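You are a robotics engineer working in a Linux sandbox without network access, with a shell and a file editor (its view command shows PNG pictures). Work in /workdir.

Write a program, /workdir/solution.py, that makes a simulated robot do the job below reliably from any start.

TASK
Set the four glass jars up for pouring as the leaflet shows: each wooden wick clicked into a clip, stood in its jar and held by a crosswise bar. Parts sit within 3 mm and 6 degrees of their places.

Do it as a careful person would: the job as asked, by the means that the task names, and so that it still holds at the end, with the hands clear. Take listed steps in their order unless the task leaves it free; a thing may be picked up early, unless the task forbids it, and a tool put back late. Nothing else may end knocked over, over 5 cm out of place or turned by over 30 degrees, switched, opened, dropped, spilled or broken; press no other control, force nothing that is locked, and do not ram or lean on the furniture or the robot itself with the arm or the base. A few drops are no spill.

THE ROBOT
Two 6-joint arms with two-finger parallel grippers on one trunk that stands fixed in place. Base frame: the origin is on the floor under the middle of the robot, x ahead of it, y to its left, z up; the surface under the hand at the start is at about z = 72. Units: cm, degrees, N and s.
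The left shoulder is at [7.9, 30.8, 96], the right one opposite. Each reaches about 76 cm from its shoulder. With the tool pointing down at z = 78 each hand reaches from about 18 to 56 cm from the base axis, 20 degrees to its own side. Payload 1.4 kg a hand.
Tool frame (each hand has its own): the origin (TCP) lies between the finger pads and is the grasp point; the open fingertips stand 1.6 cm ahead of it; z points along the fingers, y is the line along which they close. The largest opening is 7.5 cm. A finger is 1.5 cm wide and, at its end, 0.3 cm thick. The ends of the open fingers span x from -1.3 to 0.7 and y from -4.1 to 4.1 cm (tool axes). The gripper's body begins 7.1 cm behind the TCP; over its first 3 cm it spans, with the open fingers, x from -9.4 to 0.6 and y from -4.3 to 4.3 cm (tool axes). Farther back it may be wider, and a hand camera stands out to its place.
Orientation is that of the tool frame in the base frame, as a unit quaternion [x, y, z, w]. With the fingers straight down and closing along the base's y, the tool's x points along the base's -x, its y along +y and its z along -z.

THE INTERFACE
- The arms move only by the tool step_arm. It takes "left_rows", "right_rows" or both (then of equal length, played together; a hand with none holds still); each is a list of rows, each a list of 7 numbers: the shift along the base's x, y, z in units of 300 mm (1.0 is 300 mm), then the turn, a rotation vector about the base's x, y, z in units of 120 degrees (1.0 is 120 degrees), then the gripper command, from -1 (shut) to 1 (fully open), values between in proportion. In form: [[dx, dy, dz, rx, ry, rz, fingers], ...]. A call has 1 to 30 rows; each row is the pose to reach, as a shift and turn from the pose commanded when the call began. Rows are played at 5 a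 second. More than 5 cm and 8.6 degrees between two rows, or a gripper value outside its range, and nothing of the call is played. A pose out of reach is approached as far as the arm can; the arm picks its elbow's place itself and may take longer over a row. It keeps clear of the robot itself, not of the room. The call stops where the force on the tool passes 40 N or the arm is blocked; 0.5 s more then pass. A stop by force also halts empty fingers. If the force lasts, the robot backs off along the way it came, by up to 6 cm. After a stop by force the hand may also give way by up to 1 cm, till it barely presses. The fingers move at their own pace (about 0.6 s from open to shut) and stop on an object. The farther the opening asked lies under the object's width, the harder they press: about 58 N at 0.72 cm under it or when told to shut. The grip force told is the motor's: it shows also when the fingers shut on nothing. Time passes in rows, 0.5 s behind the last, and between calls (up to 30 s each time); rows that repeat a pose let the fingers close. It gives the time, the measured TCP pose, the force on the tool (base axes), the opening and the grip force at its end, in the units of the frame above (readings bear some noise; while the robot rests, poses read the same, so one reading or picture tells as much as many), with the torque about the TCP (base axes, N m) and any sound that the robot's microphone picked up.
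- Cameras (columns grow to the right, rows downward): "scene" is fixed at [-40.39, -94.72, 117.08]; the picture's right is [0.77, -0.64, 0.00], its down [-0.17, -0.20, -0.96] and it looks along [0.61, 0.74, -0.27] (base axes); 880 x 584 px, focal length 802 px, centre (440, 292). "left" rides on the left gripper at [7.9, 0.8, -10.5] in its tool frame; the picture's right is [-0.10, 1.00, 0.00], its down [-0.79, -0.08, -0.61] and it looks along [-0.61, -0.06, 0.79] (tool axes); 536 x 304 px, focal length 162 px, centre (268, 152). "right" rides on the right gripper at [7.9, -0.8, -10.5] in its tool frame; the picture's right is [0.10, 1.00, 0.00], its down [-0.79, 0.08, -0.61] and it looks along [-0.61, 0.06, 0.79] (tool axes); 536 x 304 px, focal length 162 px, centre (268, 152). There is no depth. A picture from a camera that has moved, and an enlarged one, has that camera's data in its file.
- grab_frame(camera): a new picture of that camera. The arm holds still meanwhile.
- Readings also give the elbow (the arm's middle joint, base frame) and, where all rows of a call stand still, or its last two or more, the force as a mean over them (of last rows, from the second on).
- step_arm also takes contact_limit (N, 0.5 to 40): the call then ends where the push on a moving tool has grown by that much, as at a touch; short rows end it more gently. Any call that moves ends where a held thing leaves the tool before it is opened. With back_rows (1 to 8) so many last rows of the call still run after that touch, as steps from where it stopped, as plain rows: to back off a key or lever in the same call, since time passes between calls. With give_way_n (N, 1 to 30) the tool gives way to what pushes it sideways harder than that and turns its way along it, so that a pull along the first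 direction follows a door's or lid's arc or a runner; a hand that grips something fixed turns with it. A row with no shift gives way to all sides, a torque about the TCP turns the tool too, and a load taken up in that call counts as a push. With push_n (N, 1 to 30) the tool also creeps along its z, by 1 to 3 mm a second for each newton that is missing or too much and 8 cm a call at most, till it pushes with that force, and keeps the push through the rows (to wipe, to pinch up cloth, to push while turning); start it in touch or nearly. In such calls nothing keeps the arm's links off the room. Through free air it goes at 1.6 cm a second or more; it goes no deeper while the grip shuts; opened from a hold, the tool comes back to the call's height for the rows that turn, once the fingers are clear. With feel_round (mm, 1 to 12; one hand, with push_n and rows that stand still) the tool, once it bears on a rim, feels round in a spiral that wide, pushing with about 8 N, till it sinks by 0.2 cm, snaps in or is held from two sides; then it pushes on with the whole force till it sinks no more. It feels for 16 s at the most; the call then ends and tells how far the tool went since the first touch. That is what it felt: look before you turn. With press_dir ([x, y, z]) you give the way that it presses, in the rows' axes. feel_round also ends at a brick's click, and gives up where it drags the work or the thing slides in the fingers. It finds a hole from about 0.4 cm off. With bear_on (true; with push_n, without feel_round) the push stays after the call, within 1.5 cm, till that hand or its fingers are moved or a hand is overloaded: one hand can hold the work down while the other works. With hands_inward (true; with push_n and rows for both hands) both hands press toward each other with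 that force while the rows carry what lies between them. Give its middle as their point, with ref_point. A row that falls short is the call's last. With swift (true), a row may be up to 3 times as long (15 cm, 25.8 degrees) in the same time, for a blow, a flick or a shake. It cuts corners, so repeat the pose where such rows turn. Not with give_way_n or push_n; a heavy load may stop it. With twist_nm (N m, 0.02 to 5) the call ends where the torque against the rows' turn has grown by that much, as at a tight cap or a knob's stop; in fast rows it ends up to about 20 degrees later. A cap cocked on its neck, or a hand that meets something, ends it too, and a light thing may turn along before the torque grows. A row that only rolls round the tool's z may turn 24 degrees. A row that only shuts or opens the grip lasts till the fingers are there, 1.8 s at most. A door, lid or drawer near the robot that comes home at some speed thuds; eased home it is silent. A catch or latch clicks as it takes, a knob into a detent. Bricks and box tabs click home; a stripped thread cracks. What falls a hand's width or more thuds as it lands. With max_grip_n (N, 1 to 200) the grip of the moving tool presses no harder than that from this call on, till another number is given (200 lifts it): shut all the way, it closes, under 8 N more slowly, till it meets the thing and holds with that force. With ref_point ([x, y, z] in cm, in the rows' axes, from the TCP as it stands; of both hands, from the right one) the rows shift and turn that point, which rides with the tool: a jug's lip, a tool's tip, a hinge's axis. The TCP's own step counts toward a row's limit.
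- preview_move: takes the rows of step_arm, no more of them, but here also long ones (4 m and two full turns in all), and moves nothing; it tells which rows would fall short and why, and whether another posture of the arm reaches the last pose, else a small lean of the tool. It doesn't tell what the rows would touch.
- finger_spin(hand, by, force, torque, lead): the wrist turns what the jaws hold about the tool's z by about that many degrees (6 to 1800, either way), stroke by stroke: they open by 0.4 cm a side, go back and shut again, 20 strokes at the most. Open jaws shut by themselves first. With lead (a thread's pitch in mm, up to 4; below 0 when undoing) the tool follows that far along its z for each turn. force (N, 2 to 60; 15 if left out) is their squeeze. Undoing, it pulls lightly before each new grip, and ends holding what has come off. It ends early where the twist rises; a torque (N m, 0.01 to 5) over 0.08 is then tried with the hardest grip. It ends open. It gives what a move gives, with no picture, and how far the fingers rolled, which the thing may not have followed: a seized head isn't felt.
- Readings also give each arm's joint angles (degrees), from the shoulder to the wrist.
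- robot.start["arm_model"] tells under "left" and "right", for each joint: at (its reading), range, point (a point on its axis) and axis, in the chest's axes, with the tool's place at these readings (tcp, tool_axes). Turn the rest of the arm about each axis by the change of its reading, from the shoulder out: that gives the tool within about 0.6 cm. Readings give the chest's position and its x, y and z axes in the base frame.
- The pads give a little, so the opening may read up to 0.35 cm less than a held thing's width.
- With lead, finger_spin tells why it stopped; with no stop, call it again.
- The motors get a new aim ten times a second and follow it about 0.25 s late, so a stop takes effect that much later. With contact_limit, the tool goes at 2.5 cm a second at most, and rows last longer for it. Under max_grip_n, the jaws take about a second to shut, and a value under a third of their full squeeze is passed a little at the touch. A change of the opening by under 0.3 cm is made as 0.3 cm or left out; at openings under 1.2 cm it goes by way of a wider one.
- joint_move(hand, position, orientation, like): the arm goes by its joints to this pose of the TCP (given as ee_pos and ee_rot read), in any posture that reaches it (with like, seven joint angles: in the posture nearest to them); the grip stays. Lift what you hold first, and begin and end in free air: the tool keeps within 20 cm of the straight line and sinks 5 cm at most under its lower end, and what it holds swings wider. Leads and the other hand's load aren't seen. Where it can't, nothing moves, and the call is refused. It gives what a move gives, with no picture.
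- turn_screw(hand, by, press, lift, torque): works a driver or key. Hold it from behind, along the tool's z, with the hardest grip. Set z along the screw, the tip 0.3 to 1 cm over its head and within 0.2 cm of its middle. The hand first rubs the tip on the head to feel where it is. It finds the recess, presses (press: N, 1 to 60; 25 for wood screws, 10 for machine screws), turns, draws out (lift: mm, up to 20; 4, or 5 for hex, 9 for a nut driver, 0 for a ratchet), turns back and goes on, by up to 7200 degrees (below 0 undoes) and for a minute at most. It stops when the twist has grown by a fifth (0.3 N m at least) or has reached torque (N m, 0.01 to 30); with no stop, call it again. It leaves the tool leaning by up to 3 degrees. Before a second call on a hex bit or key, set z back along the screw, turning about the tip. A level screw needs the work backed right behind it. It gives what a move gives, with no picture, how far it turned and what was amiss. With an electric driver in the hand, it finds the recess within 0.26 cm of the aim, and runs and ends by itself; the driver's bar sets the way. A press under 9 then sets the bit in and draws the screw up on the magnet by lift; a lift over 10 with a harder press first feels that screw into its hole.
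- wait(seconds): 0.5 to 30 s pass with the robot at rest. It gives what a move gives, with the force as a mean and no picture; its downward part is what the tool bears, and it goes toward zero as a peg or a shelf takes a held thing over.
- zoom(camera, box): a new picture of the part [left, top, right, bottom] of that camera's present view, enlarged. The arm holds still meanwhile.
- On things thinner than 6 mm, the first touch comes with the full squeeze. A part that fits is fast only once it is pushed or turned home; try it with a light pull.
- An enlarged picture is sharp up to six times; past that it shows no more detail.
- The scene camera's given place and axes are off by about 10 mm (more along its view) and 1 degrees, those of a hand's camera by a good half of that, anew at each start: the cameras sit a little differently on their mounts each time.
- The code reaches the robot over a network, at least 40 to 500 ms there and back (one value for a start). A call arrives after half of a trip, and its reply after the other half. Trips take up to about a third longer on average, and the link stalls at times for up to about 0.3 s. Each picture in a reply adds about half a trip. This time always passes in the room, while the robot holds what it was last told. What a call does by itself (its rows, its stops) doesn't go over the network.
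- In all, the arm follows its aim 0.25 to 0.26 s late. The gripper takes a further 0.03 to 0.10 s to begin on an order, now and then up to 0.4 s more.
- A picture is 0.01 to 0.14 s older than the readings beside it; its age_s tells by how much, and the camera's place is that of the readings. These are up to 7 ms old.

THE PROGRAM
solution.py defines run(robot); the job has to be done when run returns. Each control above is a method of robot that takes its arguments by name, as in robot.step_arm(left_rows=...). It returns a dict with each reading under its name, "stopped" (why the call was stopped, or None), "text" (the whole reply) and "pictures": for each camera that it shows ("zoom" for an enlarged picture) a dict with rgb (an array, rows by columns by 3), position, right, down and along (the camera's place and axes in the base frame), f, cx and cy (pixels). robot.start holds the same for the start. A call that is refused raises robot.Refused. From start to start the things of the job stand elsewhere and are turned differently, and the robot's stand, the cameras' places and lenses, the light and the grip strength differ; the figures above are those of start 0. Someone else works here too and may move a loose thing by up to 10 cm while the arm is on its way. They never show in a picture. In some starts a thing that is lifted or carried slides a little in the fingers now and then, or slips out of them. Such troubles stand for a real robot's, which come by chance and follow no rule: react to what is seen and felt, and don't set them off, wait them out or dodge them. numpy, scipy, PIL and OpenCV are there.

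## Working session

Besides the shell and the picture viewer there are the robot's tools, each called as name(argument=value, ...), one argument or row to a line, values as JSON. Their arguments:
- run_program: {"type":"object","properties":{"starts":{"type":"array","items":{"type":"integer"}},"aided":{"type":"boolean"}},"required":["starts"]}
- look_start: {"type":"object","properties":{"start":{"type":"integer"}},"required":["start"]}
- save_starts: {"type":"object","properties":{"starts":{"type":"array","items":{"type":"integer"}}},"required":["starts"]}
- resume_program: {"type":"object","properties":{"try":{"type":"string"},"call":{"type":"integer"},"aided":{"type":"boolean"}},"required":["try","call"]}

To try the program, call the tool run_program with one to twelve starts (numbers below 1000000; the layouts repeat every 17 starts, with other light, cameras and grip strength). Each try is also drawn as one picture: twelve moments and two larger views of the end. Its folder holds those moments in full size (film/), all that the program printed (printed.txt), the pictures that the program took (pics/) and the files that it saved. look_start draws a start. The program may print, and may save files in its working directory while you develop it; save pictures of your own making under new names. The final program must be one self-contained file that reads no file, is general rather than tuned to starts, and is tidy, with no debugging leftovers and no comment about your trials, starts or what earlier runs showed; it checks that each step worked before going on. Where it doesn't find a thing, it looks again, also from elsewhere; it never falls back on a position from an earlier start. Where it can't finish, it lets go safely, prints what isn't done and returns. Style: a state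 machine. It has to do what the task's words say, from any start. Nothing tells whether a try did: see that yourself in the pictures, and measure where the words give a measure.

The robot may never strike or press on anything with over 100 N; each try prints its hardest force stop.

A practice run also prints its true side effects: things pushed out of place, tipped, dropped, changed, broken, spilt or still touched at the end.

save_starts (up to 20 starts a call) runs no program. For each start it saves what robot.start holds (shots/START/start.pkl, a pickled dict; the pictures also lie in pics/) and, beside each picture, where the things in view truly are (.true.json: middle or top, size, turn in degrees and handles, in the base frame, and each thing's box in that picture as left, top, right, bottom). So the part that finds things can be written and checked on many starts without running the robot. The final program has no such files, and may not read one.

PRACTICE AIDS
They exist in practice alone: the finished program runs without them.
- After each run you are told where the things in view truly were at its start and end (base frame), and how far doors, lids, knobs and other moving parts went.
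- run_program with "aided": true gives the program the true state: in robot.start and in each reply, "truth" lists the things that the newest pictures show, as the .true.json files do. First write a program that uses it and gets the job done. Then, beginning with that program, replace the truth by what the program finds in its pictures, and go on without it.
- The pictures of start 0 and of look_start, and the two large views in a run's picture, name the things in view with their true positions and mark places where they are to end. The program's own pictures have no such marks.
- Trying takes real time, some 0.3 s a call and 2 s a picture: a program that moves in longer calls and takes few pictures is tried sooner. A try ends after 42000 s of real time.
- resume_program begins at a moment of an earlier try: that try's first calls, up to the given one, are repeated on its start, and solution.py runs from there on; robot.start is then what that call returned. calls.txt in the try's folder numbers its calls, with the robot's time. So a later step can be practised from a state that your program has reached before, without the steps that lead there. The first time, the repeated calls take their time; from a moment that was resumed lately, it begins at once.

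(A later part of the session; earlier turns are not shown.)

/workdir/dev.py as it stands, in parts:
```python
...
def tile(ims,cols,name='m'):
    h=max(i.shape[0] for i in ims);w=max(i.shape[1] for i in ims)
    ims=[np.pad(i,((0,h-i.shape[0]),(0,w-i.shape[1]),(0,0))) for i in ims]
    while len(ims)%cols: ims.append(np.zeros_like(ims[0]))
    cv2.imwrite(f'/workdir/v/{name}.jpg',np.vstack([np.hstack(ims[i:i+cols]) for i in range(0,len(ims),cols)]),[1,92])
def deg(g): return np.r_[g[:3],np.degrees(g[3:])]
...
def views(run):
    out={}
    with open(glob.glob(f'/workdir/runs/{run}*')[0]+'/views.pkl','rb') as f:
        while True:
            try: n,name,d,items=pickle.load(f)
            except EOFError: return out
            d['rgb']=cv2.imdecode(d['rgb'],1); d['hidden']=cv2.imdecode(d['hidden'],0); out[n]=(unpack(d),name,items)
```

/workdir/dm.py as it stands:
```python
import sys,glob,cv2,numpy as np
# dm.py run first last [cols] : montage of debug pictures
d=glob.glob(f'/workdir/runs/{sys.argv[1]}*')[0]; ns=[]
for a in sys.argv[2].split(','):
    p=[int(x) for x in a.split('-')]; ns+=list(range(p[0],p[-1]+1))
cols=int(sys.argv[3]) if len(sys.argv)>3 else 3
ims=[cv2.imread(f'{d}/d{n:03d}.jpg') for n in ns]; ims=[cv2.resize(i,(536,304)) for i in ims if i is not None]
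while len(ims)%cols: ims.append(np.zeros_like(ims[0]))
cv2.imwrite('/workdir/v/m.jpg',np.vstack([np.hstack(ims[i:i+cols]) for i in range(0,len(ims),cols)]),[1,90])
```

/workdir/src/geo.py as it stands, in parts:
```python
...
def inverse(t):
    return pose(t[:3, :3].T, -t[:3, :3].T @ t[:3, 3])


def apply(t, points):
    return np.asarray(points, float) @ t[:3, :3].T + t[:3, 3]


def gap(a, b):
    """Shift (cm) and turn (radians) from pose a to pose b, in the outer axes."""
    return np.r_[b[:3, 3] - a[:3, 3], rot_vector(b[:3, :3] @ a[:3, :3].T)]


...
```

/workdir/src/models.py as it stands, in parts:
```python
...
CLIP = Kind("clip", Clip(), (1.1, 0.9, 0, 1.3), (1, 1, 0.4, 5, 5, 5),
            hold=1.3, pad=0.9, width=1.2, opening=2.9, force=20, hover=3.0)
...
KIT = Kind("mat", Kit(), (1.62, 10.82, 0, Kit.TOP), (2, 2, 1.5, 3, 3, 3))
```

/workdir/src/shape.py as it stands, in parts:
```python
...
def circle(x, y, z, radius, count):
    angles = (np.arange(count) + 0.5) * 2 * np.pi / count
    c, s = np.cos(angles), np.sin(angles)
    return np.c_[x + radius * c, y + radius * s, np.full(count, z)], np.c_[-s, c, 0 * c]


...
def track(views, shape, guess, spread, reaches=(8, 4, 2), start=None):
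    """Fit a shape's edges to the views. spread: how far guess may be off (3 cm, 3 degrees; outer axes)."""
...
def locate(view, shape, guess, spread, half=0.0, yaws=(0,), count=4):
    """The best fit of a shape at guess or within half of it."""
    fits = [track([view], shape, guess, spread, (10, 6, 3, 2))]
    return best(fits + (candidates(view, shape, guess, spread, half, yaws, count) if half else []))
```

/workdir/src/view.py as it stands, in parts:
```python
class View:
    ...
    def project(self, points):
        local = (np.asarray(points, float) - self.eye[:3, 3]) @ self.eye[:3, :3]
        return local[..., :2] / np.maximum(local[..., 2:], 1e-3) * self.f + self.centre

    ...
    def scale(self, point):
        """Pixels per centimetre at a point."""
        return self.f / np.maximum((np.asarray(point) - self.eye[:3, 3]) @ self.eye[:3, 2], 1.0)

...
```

```bash
cd /workdir && sed -n '22,70p' runs/018_start0/dbg.txt | cut -c1-200; echo ...; grep -E 'RESULT|seated|entered|grasp error' runs/018_start0/dbg.txt; tail -52 runs/018_start0/dbg.txt | cut -c1-220
```

```text
[8 c26] == choose 15.4
[8 c26] chosen 3 left jar 1.56 [45.29 39.16 72.33 -0.02 -0.34  0.  ] lean 20.0
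[8 c26] == fetch 15.4
[8 c26] travel left [ 45.25  39.16  82.43  -0.02 -19.92   0.01] height 82.43 q [-13.  31. 102.  28.  86. -14.]
[8 c27]   miss [-0.08 -0.29  0.1   0.55  0.04 -0.07] [ 1.  1.  1. -1. -1.  1.] [-0.24  0.02  0.12] [-1.9  0.4  0.1]
[9 c28] find jar 0.83 134 [-0.02 -0.09 -0.   -0.18 -0.52 -0.  ] at [45.26 39.07 72.32 -0.2  -0.86  0.  ]
[9 c29]   miss [ 0.06 -0.07 -0.21  0.04  0.06 -0.07] [ 0.  1.  1. -1. -1.  0.] [0.16 0.02 0.14] [-0.2  0.5 -0.3]
[10 c30] find jar 0.77 127 [-0.02 -0.01  0.03  0.11  0.31 -0.  ] at [45.1  39.1  72.43  0.11  0.31  0.  ]
[10 c30] steer 0.15 [0.15 0.04]
[10 c30] grasp error [ 0.15  0.04  0.11  0.03 -0.54 -0.1 ]
[10 c32]   miss [-0.01  0.43  0.27 -0.15  0.01 -0.05] [ 0. -1. -1.  1.  0.  0.] [-0.23 -0.04 -0.4 ] [ 2.   0.4 -2.1]
[11 c33] load jar 0.79 95 [ 0.   -0.02  0.01 -0.17 -0.12 -0.  ] width 5.46
[11 c33] == deliver 27.2
[11 c33] seating 0.0
[11 c33] == install 27.2
[11 c33] travel left [ 42.47   0.54  81.7  -14.01 -14.26 -45.02] height 81.46 q [38. 43. 83. 33. 88. -9.]
[11 c34]   miss [-0.07 -0.16  0.82 -0.57 -0.17  0.18] [ 1.  1. -1.  1. -1. -1.] [-0.17  0.12 -0.23] [-4.8  5.  -1.5]
[12 c35] anchor left jig 0.8 99 [ 0.09  0.29 -0.21 -0.03 -0.46 -0.02] sd [0.09 0.05 0.13 0.69 0.69 0.39]
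[13 c36] load jar 0.75 95 [-0.01  0.01 -0.    0.08  0.2   0.  ] width 5.46
[13 c37]   miss [-0.09  0.1  -0.02  0.35 -0.07 -0.05] [ 1.  1. -1. -1.  1.  1.] [-0.09  0.14 -0.09] [-0.4  2.2 -0.8]
[14 c38] anchor left jig 0.8 89 [-0.    0.04 -0.    0.01 -0.12 -0.07] sd [0.1  0.04 0.13 0.68 0.73 0.42]
[14 c38] steer 0.45 [-0.3   0.34]
[14 c39]   trim [-0.3   0.34] [ 0.1  -0.92] [ 0.05 -0.02 -0.01 -0.53 -0.05 -0.  ]
[14 c40]   trim [-0.13  0.13] [ 0.   -0.38] [-0.01  0.   -0.   -0.    0.   -0.01]
[14 c41]   trim [-0.12  0.14] [ 0.04 -0.37] [ 0.05 -0.01  0.04 -0.65  0.   -0.03]
[14 c42]   trim [ 0.09 -0.07] [-0.    0.23] [-0.02 -0.01 -0.02  0.39  0.01  0.04]
[14 c43]   trim [-0.04  0.05] [ 0.   -0.13] [ 0.02 -0.01 -0.01 -0.1   0.01  0.01]
[15 c44] anchor left jig 0.8 98 [ 0.01  0.01 -0.03  0.06  0.07  0.09] sd [0.1  0.05 0.13 0.68 0.68 0.43]
[15 c44] steer 0.01 [0.01 0.01]
[15 c45] entered [-0.09  0.07  1.27  0.33  0.41 -0.09]
[15 c46]   miss [-0.04 -0.33  0.04  0.32 -0.02 -0.06] [ 0.  1.  1. -1.  0.  0.] [-0.03  0.06  0.22] [ 1.1 -0.3 -0.3]
[16 c47] anchor left jig 0.79 94 [-0.02 -0.04  0.01  0.02 -0.05 -0.17] sd [0.09 0.03 0.1  0.56 0.63 0.37]
[17 c48] load jar 0.48 95 [-0.06  0.03  0.02 -0.17  0.43 -0.  ] width 5.46
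[17 c48] seated [-0.1   0.05 -0.   -0.14  0.4  -0.2 ] [ 1.1 -0.3 -0.3]
[17 c51]   miss [-0.01  0.11 -0.07 -0.3  -0.01 -0.05] [ 0. -1. -1.  1.  0.  0.] [ 0.12 -0.08 -0.03] [ 2.4 -0.5 -1.5]
[17 c51] == inspect 51.6
[18 c52] anchor left jig 0.75 145 [ 0.02 -0.    0.01  0.02  0.09  0.15] sd [0.11 0.05 0.16 0.61 0.71 0.46]
[19 c53] find jar 0.58 132 [ 0.01  0.07 -0.09  0.56  0.03 -0.  ] at [ 42.26   0.74  73.02   0.41   0.43 -45.16]
[19 c53] RESULT jar 3 [-0.1   0.1  -0.08] 0.59 0
[19 c53] == choose 51.6
[19 c53] chosen 2 left jar 1.6 [45.28 48.41 72.33  0.04 -0.37 -0.  ] lean 20.0
[19 c53] == fetch 51.6
[19 c53] travel left [ 45.24  48.41  82.43   0.04 -19.95  -0.02] height 82.43 q [-25.  36.  93.  33.  81. -26.]
[19 c54]   miss [ 0.15 -0.55  0.29 -0.48  0.28  0.06] [-1.  1. -1.  1. -1. -1.] [0.16 0.03 0.3 ] [-4.1 -2.3 -0.7]
[20 c55] find jar 0.84 132 [-0.07  0.41 -0.08  0.6   0.15  0.  ] at [45.21 48.82 72.25  0.64 -0.22 -0.  ]
[20 c56]   miss [ 0.18 -0.07 -0.1   0.33 -0.01 -0.07] [-1.  1. -1.  1.  1. -1.] [ 0.01 -0.15  0.08] [-0.5 -1.9 -0.2]
[21 c57] find jar 0.82 132 [-0.04  0.1   0.02  0.05  0.02  0.  ] at [45.14 48.8  72.42  0.05  0.02 -0.  ]
[21 c58]   miss [ 0.2   0.03 -0.09  0.16 -0.03  0.02] [-1.  1.  1. -1.  0.  0.] [ 0.05 -0.16  0.01] [-2.8 -2.1 -0.7]
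[22 c59] find jar 0.78 129 [0.   0.04 0.04 0.05 0.36 0.  ] at [45.14 48.84 72.47  0.1   0.38 -0.  ]
...
[10 c30] grasp error [ 0.15  0.04  0.11  0.03 -0.54 -0.1 ]
[15 c45] entered [-0.09  0.07  1.27  0.33  0.41 -0.09]
[17 c48] seated [-0.1   0.05 -0.   -0.14  0.4  -0.2 ] [ 1.1 -0.3 -0.3]
[19 c53] RESULT jar 3 [-0.1   0.1  -0.08] 0.59 0
[22 c59] grasp error [ 0.02 -0.19 -0.04 -0.13 -0.28 -0.19]
[27 c72] entered [-0.07  0.12  1.32  0.2   0.31  0.  ]
[29 c75] seated [ 0.01  0.03 -0.04  0.17  0.43 -0.1 ] [-2.4  1.7  0.1]
[31 c80] RESULT jar 2 [-0.04  0.08 -0.09] 0.47 0
[35 c88] grasp error [ 0.07 -0.17  0.08  0.16 -0.41  0.11]
[41 c108] entered [-0.06  0.05  1.26  0.39  0.02  0.18]
[43 c111] seated [ 0.11 -0.08 -0.08 -0.01 -0.13 -0.36] [ 0.5 -0.5  0.6]
[45 c116] RESULT jar 1 [ 0.11 -0.09 -0.14] 1.25 0
[48 c122] grasp error [ 0.14  0.07 -0.01 -0.18  0.04  0.08]
[53 c133] entered [-0.16 -0.07  1.35  0.27  0.84 -0.5 ]
[55 c136] seated [ 0.02 -0.06 -0.05  0.01 -0.05 -0.07] [-2.7  0.   1.2]
[57 c141] RESULT jar 0 [-0.02 -0.05 -0.06] 0.17 0
[61 c149] grasp error [ 0.07  0.02  0.11 -0.11 -0.02 -0.26]
[52 c131]   trim [-0.38  0.01] [-0.05 -0.73] [-0.02  0.01 -0.02 -0.63 -0.01 -0.01]
[53 c132] anchor left jig 0.62 345 [ 0.   -0.04 -0.04 -0.05  0.05 -0.02] sd [0.03 0.03 0.03 0.13 0.27 0.09]
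[53 c132] steer 0.07 [-0.02 -0.07]
[53 c133] entered [-0.16 -0.07  1.35  0.27  0.84 -0.5 ]
[53 c134]   miss [ 0.13 -0.05 -0.42  0.7   0.02  0.03] [-1.  1.  1. -1. -1.  1.] [-0.01 -0.09  0.18] [-2.7  0.   1.2]
[54 c135] anchor left jig 0.63 283 [ 0.03  0.02  0.02 -0.02  0.02  0.03] sd [0.03 0.03 0.02 0.13 0.29 0.11]
[55 c136] load jar 0.5 97 [ 0.02  0.    0.   -0.02 -0.31 -0.  ] width 5.52
[55 c136] seated [ 0.02 -0.06 -0.05  0.01 -0.05 -0.07] [-2.7  0.   1.2]
[55 c139]   miss [-0.1   0.18 -0.19 -0.2   0.    0.01] [ 0. -1. -1.  1.  0.  0.] [ 0.17  0.05 -0.04] [ 1.2 -0.8 -0.4]
[55 c139] == inspect 167.6
[56 c140] anchor left jig 0.63 421 [-0.04 -0.01  0.    0.04 -0.04 -0.01] sd [0.02 0.03 0.03 0.13 0.27 0.09]
[57 c141] find jar 0.61 135 [-0.05  0.07 -0.04  0.15  0.18 -0.  ] at [ 44.46  25.1   73.04   0.16   0.07 -65.12]
[57 c141] RESULT jar 0 [-0.02 -0.05 -0.06] 0.17 0
[57 c141] == choose 167.6
[57 c141] chosen 0 right wick 5.74 [ 48.17 -11.69  72.8    0.     0.     0.09] lean 20.0
[57 c141] == pull 167.6
[57 c141] travel left [28.  32.4 98.   0.   0.   0. ] height 83.12 q [ -5.   1. 104.  75.  90.  -7.]
[57 c142]   miss [ 0.07 -0.74 -0.08 -0.35 -0.09  0.12] [-1. -1. -1.  1. -1. -1.] [ 0.16 -0.05  0.28] [-3.2 -1.1 -0.9]
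[57 c142] travel right [ 48.17 -11.69  85.5    0.03 -19.6    0.09] height 85.5 q [24. 43. 74. 49. 97. 20.]
[57 c143]   miss [-0.22 -0.82  1.12 -0.07 -0.41 -0.31] [ 1.  1. -1. -1.  1.  1.] [-0.35 -0.24  0.12] [-5.2 -2.7 -0.6]
[58 c144] anchor right mat 0.77 155 [-0.19  0.33  0.3  -0.37 -0.08 -0.27] sd [0.07 0.05 0.12 0.79 1.12 0.42]
[58 c145]   miss [ 0.03 -0.17  0.17  0.25  0.05 -0.28] [-1.  1.  1. -1. -1. -1.] [-0.15 -0.07  0.05] [2.9 1.8 0.2]
[59 c146] anchor right mat 0.75 154 [-0.04  0.03  0.07  0.13  0.02  0.27] sd [0.07 0.05 0.11 0.76 1.07 0.41]
[59 c147]   miss [ 0.03  0.05 -0.4   0.36  0.12  0.12] [ 0.  1.  1. -1.  1.  1.] [0.06 0.02 0.13] [ 0.1 -0.3 -0.1]
[60 c148] anchor right mat 0.75 156 [ 0.01  0.01 -0.02 -0.05  0.01 -0.14] sd [0.06 0.05 0.09 0.56 0.97 0.37]
[61 c149] anchor right mat 0.75 156 [-0.   -0.    0.01  0.02 -0.    0.01] sd [0.06 0.05 0.09 0.55 0.97 0.36]
[61 c149] steer 0.08 [0.08 0.01]
[61 c149] grasp error [ 0.07  0.02  0.11 -0.11 -0.02 -0.26]
[61 c151]   miss [ 0.11  0.48 -0.16 -0.06  0.07 -0.  ] [ 0. -1. -1.  1.  0.  0.] [-0.01  0.07 -0.3 ] [-1.8 -0.9 -1.7]
[62 c152] anchor right mat 0.78 151 [-0.15 -0.28  0.25  1.04  0.04  0.48] sd [0.07 0.05 0.11 0.82 1.08 0.4 ]
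[63 c153] load wick 0.81 100 [-0.01  0.   -0.   -0.1  -0.    0.14] width 0.03
[63 c153] == click 183.2
[63 c153] travel right [ 42.23 -11.67  85.32   0.12 -19.62   0.03] height 85.32 q [27. 32. 93. 41. 99. 24.]
[63 c154]   miss [-0.14  0.18  0.02  0.12 -0.35  0.01] [ 1. -1.  1. -1.  1.  1.] [-0.09 -0.04 -0.14] [ 0.2  0.5 -0.8]
[64 c155] anchor right mat 0.76 165 [-0.01 -0.   -0.08 -0.1  -0.36  0.11] sd [0.08 0.04 0.1  0.64 0.82 0.53]
[65 c156] find clip 0.73 183 [-0.06 -0.09  0.01  0.11 -0.09  0.39] at [ 42.09 -11.74  72.81   0.25  -0.08   0.6 ]
[66 c157] load wick 0.82 100 [-0.   -0.   -0.   -0.04  0.02 -0.08] width 0.03
[66 c158]   miss [ 0.02  0.15  0.23 -0.08 -0.02 -0.02] [-1.  1.  1. -1. -1. -1.] [-0.13 -0.05 -0.2 ] [-1.1  0.  -0.2]
[67 c159] find clip 0.7 157 [ 0.02 -0.01  0.01  0.09 -0.11 -0.33] at [ 42.11 -11.75  72.82   0.34  -0.2    0.26]
[67 c159] steer 0.2 [-0.2  -0.05]
[67 c160]   trim [-0.2  -0.05] [-0.06 -0.35] [ 0.03  0.    0.02 -0.28  0.02 -0.  ]
[67 c161]   trim [-0.07  0.02] [-0.08 -0.09] [-0.04  0.02 -0.06  0.03 -0.02 -0.01]
[68 c162] find clip 0.7 161 [ 0.   -0.01 -0.   -0.01  0.03  0.06] at [ 42.11 -11.76  72.81   0.33  -0.17   0.33]
[68 c162] steer 0.05 [-0.05  0.02]
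[68 c163]   miss [ 0.    0.25 -0.67  0.33  0.17  0.13] [-1.  1.  1. -1.  1.  1.] [0.21 0.06 0.1 ] [ 0.7  0.3 -0.6]
[68 c164] landed [-0.02 -0.04  0.22 -0.72  0.68 -0.23]
[69 c165] load wick 0.73 100 [ 0.    0.02  0.    0.2  -0.03 -0.13] width 0.03
[69 c171] pressed 28 False [-0.68 -0.37 -0.42 -1.15  1.91 -0.37]
[69 c174]   miss [-0.01  0.04 -0.02 -0.33 -0.12 -0.17] [-1. -1. -1.  1. -1. -1.] [ 0.12  0.08 -0.01] [ 0.3 -0.5  0.1]
[69 c174] TROUBLE the wick did not click
[69 c174] == recover 206.4
[69 c174] == finish 206.4
```

```bash
cd /workdir && cat > dz.py <<'E'
import sys
from dev import *
# dz.py run list cols k [raw] : enlarged raw debug views
V=views(sys.argv[1]); ns=[]
for a in sys.argv[2].split(','):
    p=[int(x) for x in a.split('-')]; ns+=list(range(p[0],p[-1]+1))
k=float(sys.argv[4]); crop=int(sys.argv[5]) if len(sys.argv)>5 else 0; ims=[]
for n in ns:
    v,name,it=V[n]; im=v.rgb[:,crop:536-crop,::-1]; im=np.clip(im*min(2,200/np.percentile(im,98)),0,255).astype(np.uint8)
    im=cv2.resize(im,None,fx=k,fy=k,interpolation=cv2.INTER_CUBIC); cv2.putText(im,'%d %s'%(n,name),(4,16),0,.5,(0,255,255)); ims.append(im)
tile(ims,int(sys.argv[3]))
E
python3 dz.py 018 63,66,68,69 4 2.5 180; cp v/m.jpg v/m2.jpg; python3 dm.py 018 12-19,53,56,62,64 4
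```

```text
(no output)
```

View /workdir/v/m2.jpg

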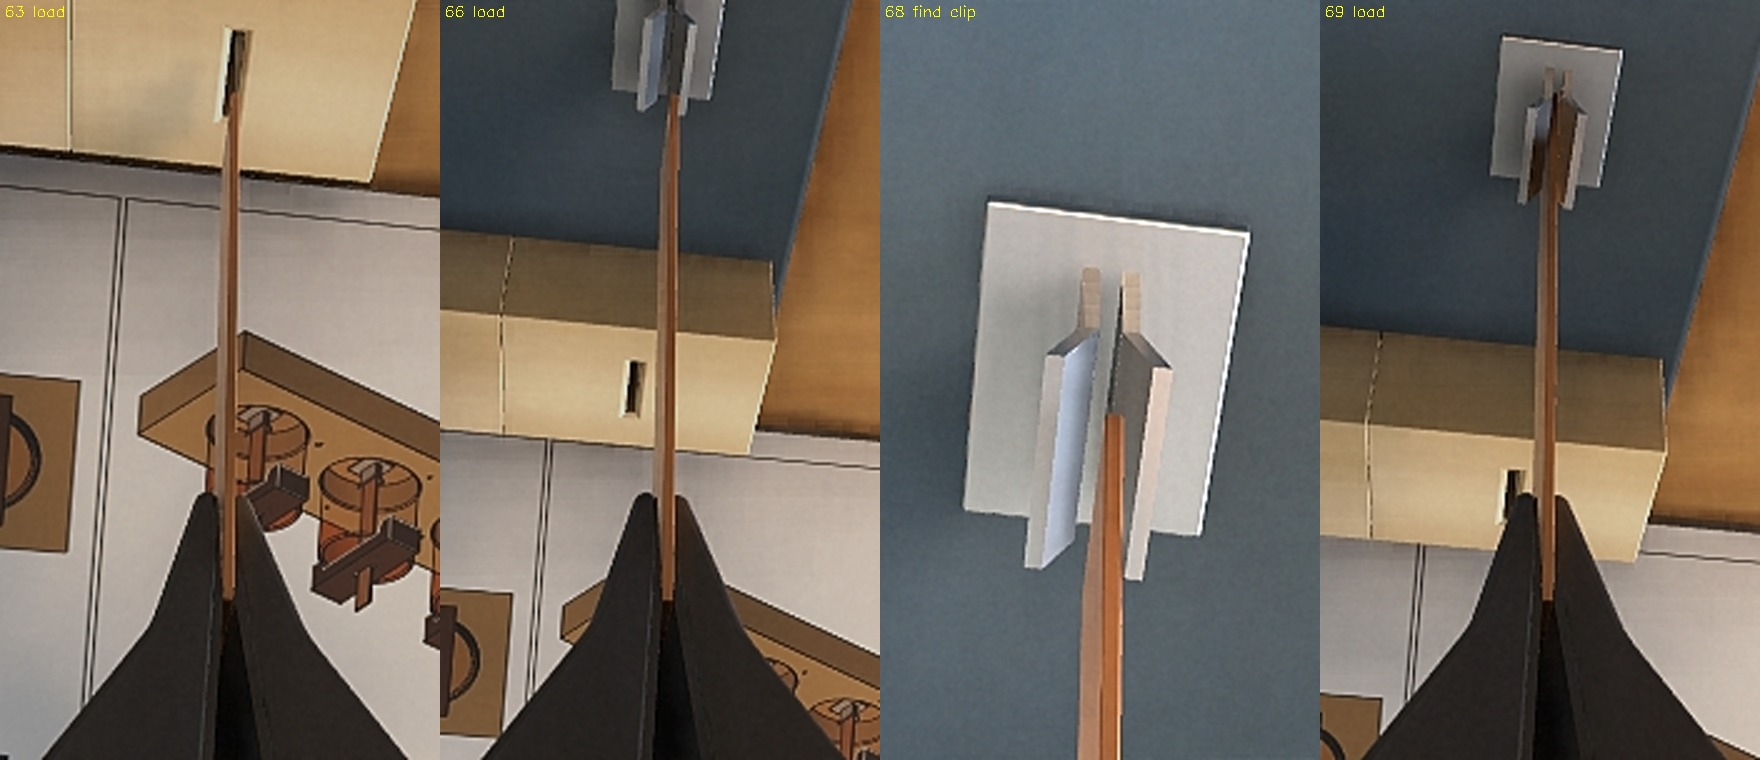

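View /workdir/v/m.jpg

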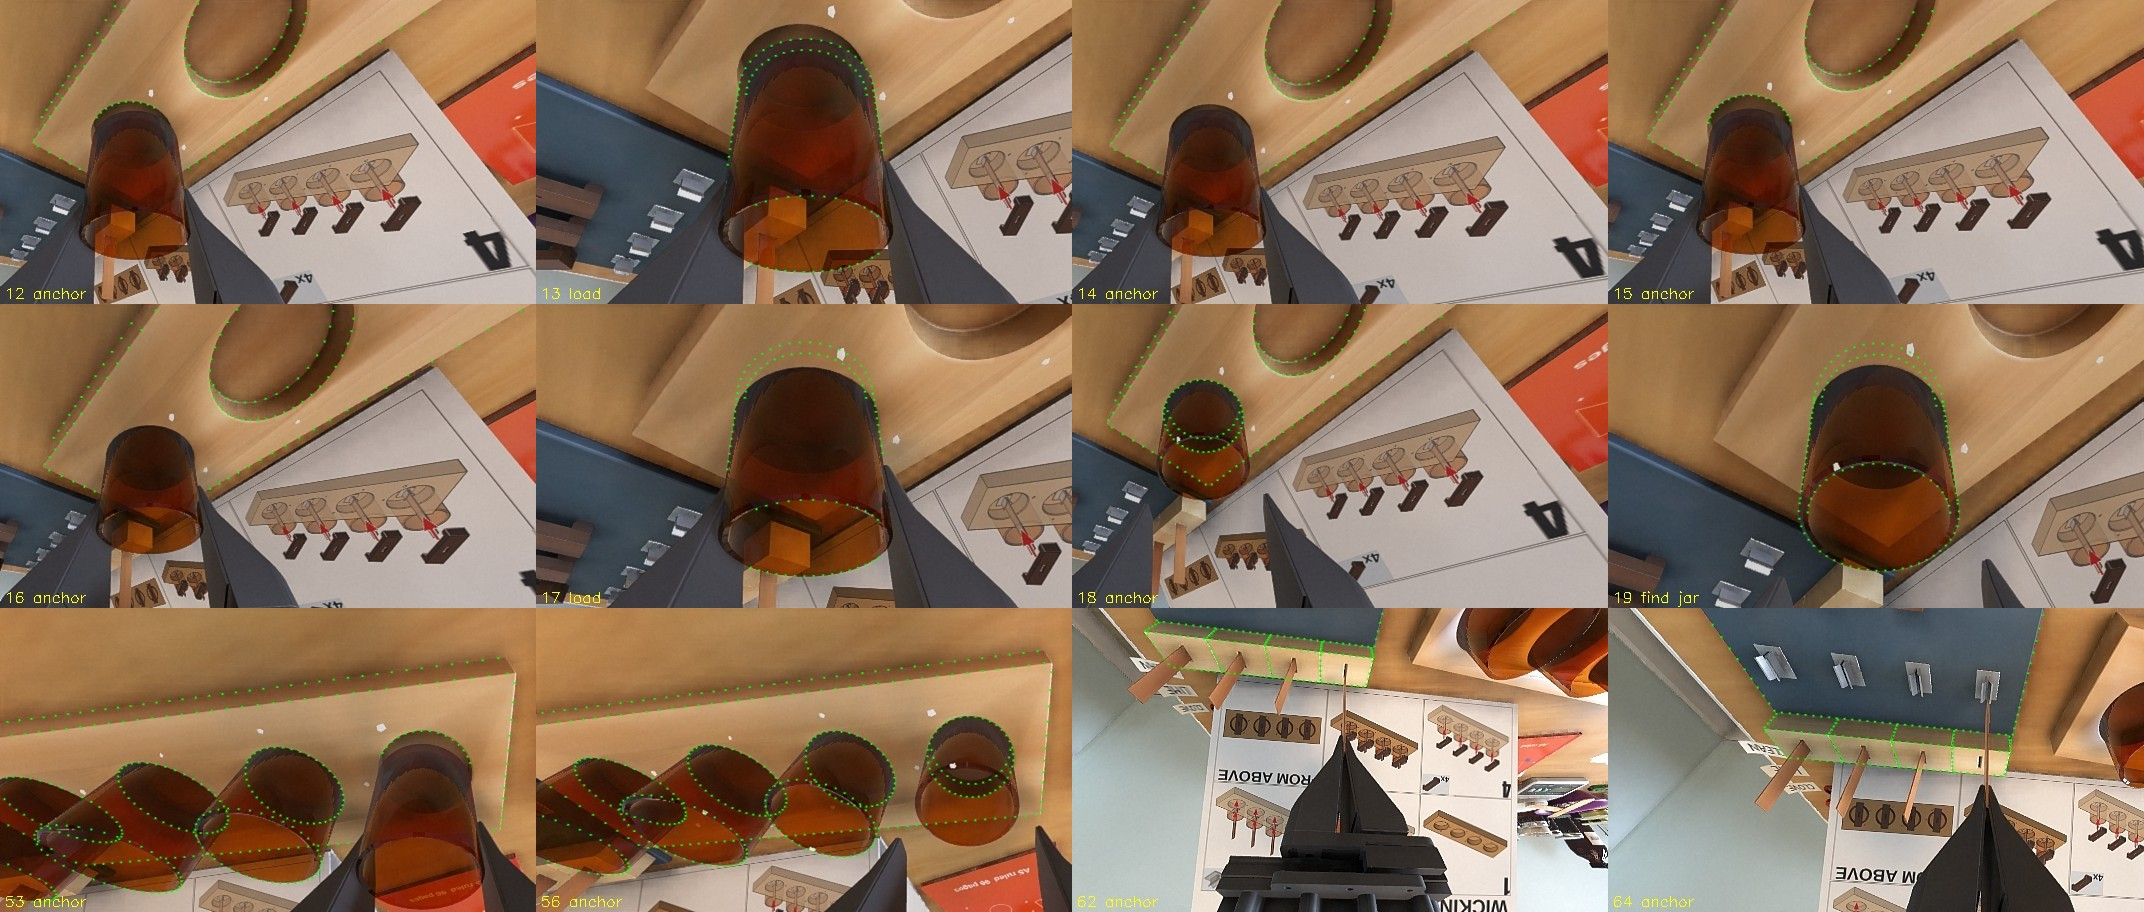

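```bash
cd /workdir && cat > /tmp/c.py <<'E'
import sys; sys.path.insert(0,'/workdir')
from dev import *
V=views('018'); ims=[]
for n in (63,66,69):
    v,_,it=V[n]; p=it[0][1]
    for pt in ((0,0,0),(0,0,9.5)):
        u=v.project(apply(p,np.array(pt)+(-.65,0,0))); k=8
        im=cv2.resize(np.clip(v.rgb[:,:,::-1]*1.5,0,255).astype(np.uint8),None,fx=k,fy=k,interpolation=cv2.INTER_CUBIC)
        for x in (-.65,.65):
            for y in (-.06,.06):
                w=(v.project(apply(p,np.array(pt)+(x,y,0)))+.5)*k; cv2.circle(im,(int(w[0]),int(w[1])),3,(0,255,0),-1)
        c=((u+.5)*k).astype(int); im=np.pad(im,((300,300),(300,300),(0,0))); ims.append(im[c[1]+50:c[1]+600,c[0]+150:c[0]+450])
    print(n,v.scale(p[:3,3]),apply(inverse(p),v.eye[:3,3]))
tile(ims,6)
E
python3 /tmp/c.py; grep -h -E "heard|REPLY" runs/018_start0/dbg.txt | cut -c1-200 | head
```

```text
63 25.509981618459243 [-9.51 -0.95 15.79]
66 25.51446105869939 [-9.51 -0.97 15.79]
69 25.511035041835534 [-9.5  -0.95 15.79]
```

View /workdir/v/m.jpg

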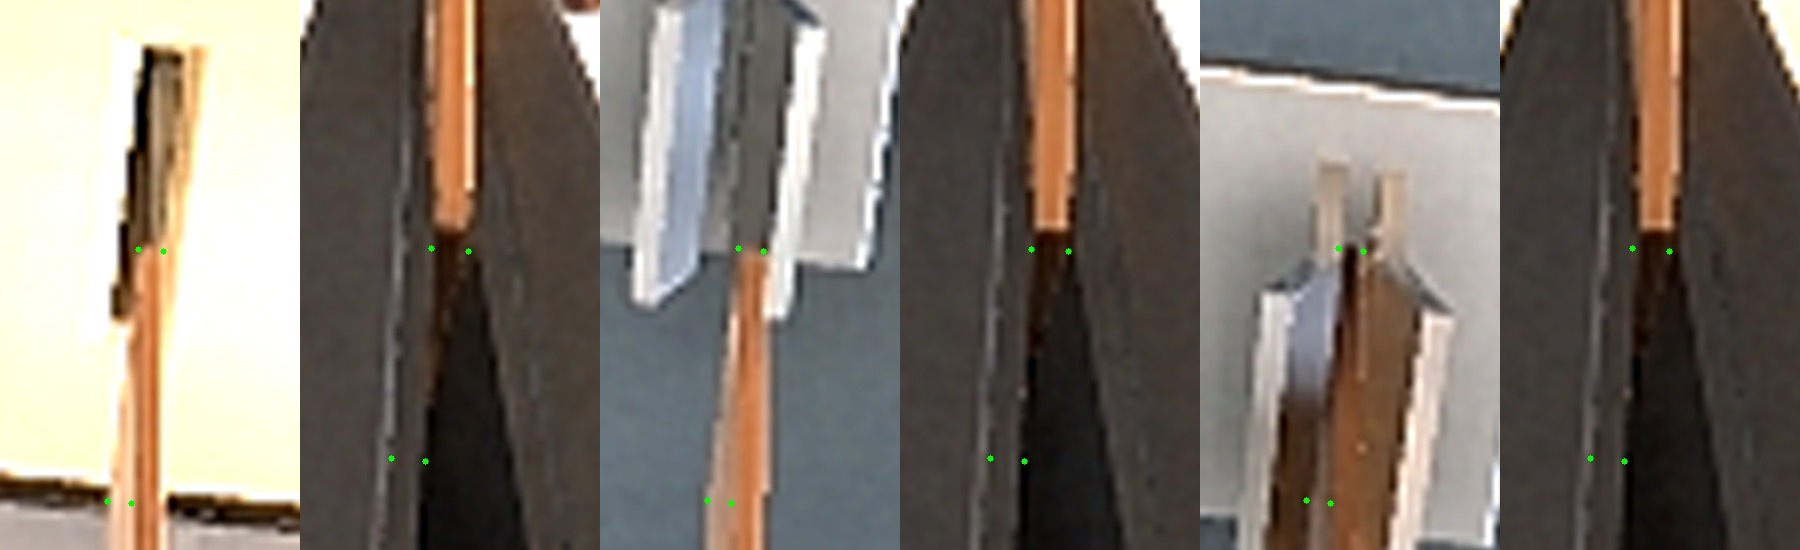

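```bash
cd /workdir && cat > /tmp/c.py <<'E'
import sys; sys.path.insert(0,'/workdir')
from dev import *
V=views('018'); clip=V[68][2][0][1]
for n in (65,66,67,68,69):
    v,_,it=V[n]
    f=locate(v,CLIP.shape,clip,(1,1,1,1,1,3),1)
    g=track([v],KIT.shape,V[64][2][0][1],(.3,.3,.3,.3,.3,.3))
    print(n,round(f.score,2),deg(gap(clip,f.place)),deg(np.sqrt(np.diag(f.scatter))))
    if n==69: print(deg(gap(f.place,it[0][1])))
E
python3 /tmp/c.py; grep -E "landed|pressed|^\[[0-9]+ c[0-9]+\] (F[0-9]|in |trimmed|slack)" runs/014_start0/dbg.txt runs/015_start13/dbg.txt | cut -c1-260
```

```text
65 0.76 [-0.06  0.02  0.06  0.35 -0.1   0.3 ] [0.08 0.01 0.16 0.58 0.76 0.63]
66 0.78 [-0.09  0.01  0.12  0.32 -0.1   0.39] [0.16 0.02 0.29 0.73 0.86 1.07]
67 0.74 [-0.03  0.01  0.05  0.4  -0.26  0.01] [0.05 0.01 0.09 0.41 0.57 0.39]
68 0.74 [-0.01  0.    0.03  0.38 -0.26  0.05] [0.05 0.01 0.09 0.41 0.57 0.38]
69 0.77 [-0.27 -0.    0.02  0.34 -0.07 -0.4 ] [0.09 0.01 0.17 0.63 0.82 0.73]
[ 0.25 -0.02  0.2  -0.86  0.73  0.04]
runs/014_start0/dbg.txt:[17] landed off [-0.01  0.15  0.1  -0.12  0.3   0.51] F [-4.1 -2.3  3.5] clip 0.75 [ 0.07 -0.14 -0.06  0.06 -0.3  -0.3 ] e [ 0.08  1.58 -0.14 -0.54  0.25 -0.01] []
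runs/015_start13/dbg.txt:[16 c45] in off [ 0.36  0.03  0.56 -0.02 -0.66 -0.09] F [ 1.7  1.3 -0.4] clip 0.75 [ 0.    0.08 -0.01  0.16  0.16  0.2 ] e [-0.1  -0.14 -0.23 -0.06  0.01  0.  ] []
runs/015_start13/dbg.txt:[17 c51] trimmed off [ 0.43  0.01  0.58 -0.07 -0.79 -0.57] F [-2.4 -0.6 -0.8] clip 0.75 [-0.02  0.08  0.02  0.21  0.25  0.66] e [-0.08 -0.29 -0.27 -0.2  -0.06 -0.01] []
runs/015_start13/dbg.txt:[18 c53] landed off [ 0.07  0.02  0.05 -0.09 -0.08 -0.7 ] F [-6.3 -1.8  3.8] clip 0.74 [0.02 0.07 0.   0.11 0.34 0.83] e [-0.11  2.01 -0.13 -0.55 -0.05 -0.08] []
runs/015_start13/dbg.txt:[19 c55] F8 off [ 0.11  0.03  0.05 -0.13 -0.22 -0.83] F [-3.5  0.   9.7] clip 0.74 [-0.03  0.08 -0.07  0.2   0.52  0.97] e [-0.04  3.81  1.11 -0.14 -0.23  0.04] []
runs/015_start13/dbg.txt:[20 c57] F14 off [ 0.09  0.03 -0.05 -0.12 -0.14 -0.7 ] F [-4.1 -1.3 15. ] clip 0.74 [-0.03  0.14 -0.12  0.15  0.47  0.94] e [-0.14  5.54  2.1   0.15 -0.4   0.1 ] []
runs/015_start13/dbg.txt:[21 c59] F20 off [ 0.36  0.05 -0.12  0.   -0.71 -0.71] F [-5.4  0.8 23.4] clip 0.75 [-0.08  0.12 -0.05  0.11  0.83  0.88] e [-0.07  7.21  3.53  0.32 -0.53  0.15] []
runs/015_start13/dbg.txt:[22 c61] F25 off [ 0.43  0.06 -0.13 -0.   -0.72 -0.74] F [-5.2 -0.6 26.5] clip 0.76 [-0.34  0.07 -0.44 -0.06  1.27  1.  ] e [-0.1   8.32  4.4   0.53 -0.72  0.27] []
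runs/015_start13/dbg.txt:[23 c64] slack off [ 0.43  0.03 -0.1  -0.05 -1.79 -0.63] F [-4.2 -0.5 -0.9] clip 0.75 [0.26 0.09 0.02 0.2  1.29 0.66] e [-0.06 -0.28 -0.24 -0.34 -0.03 -0.05] []
```

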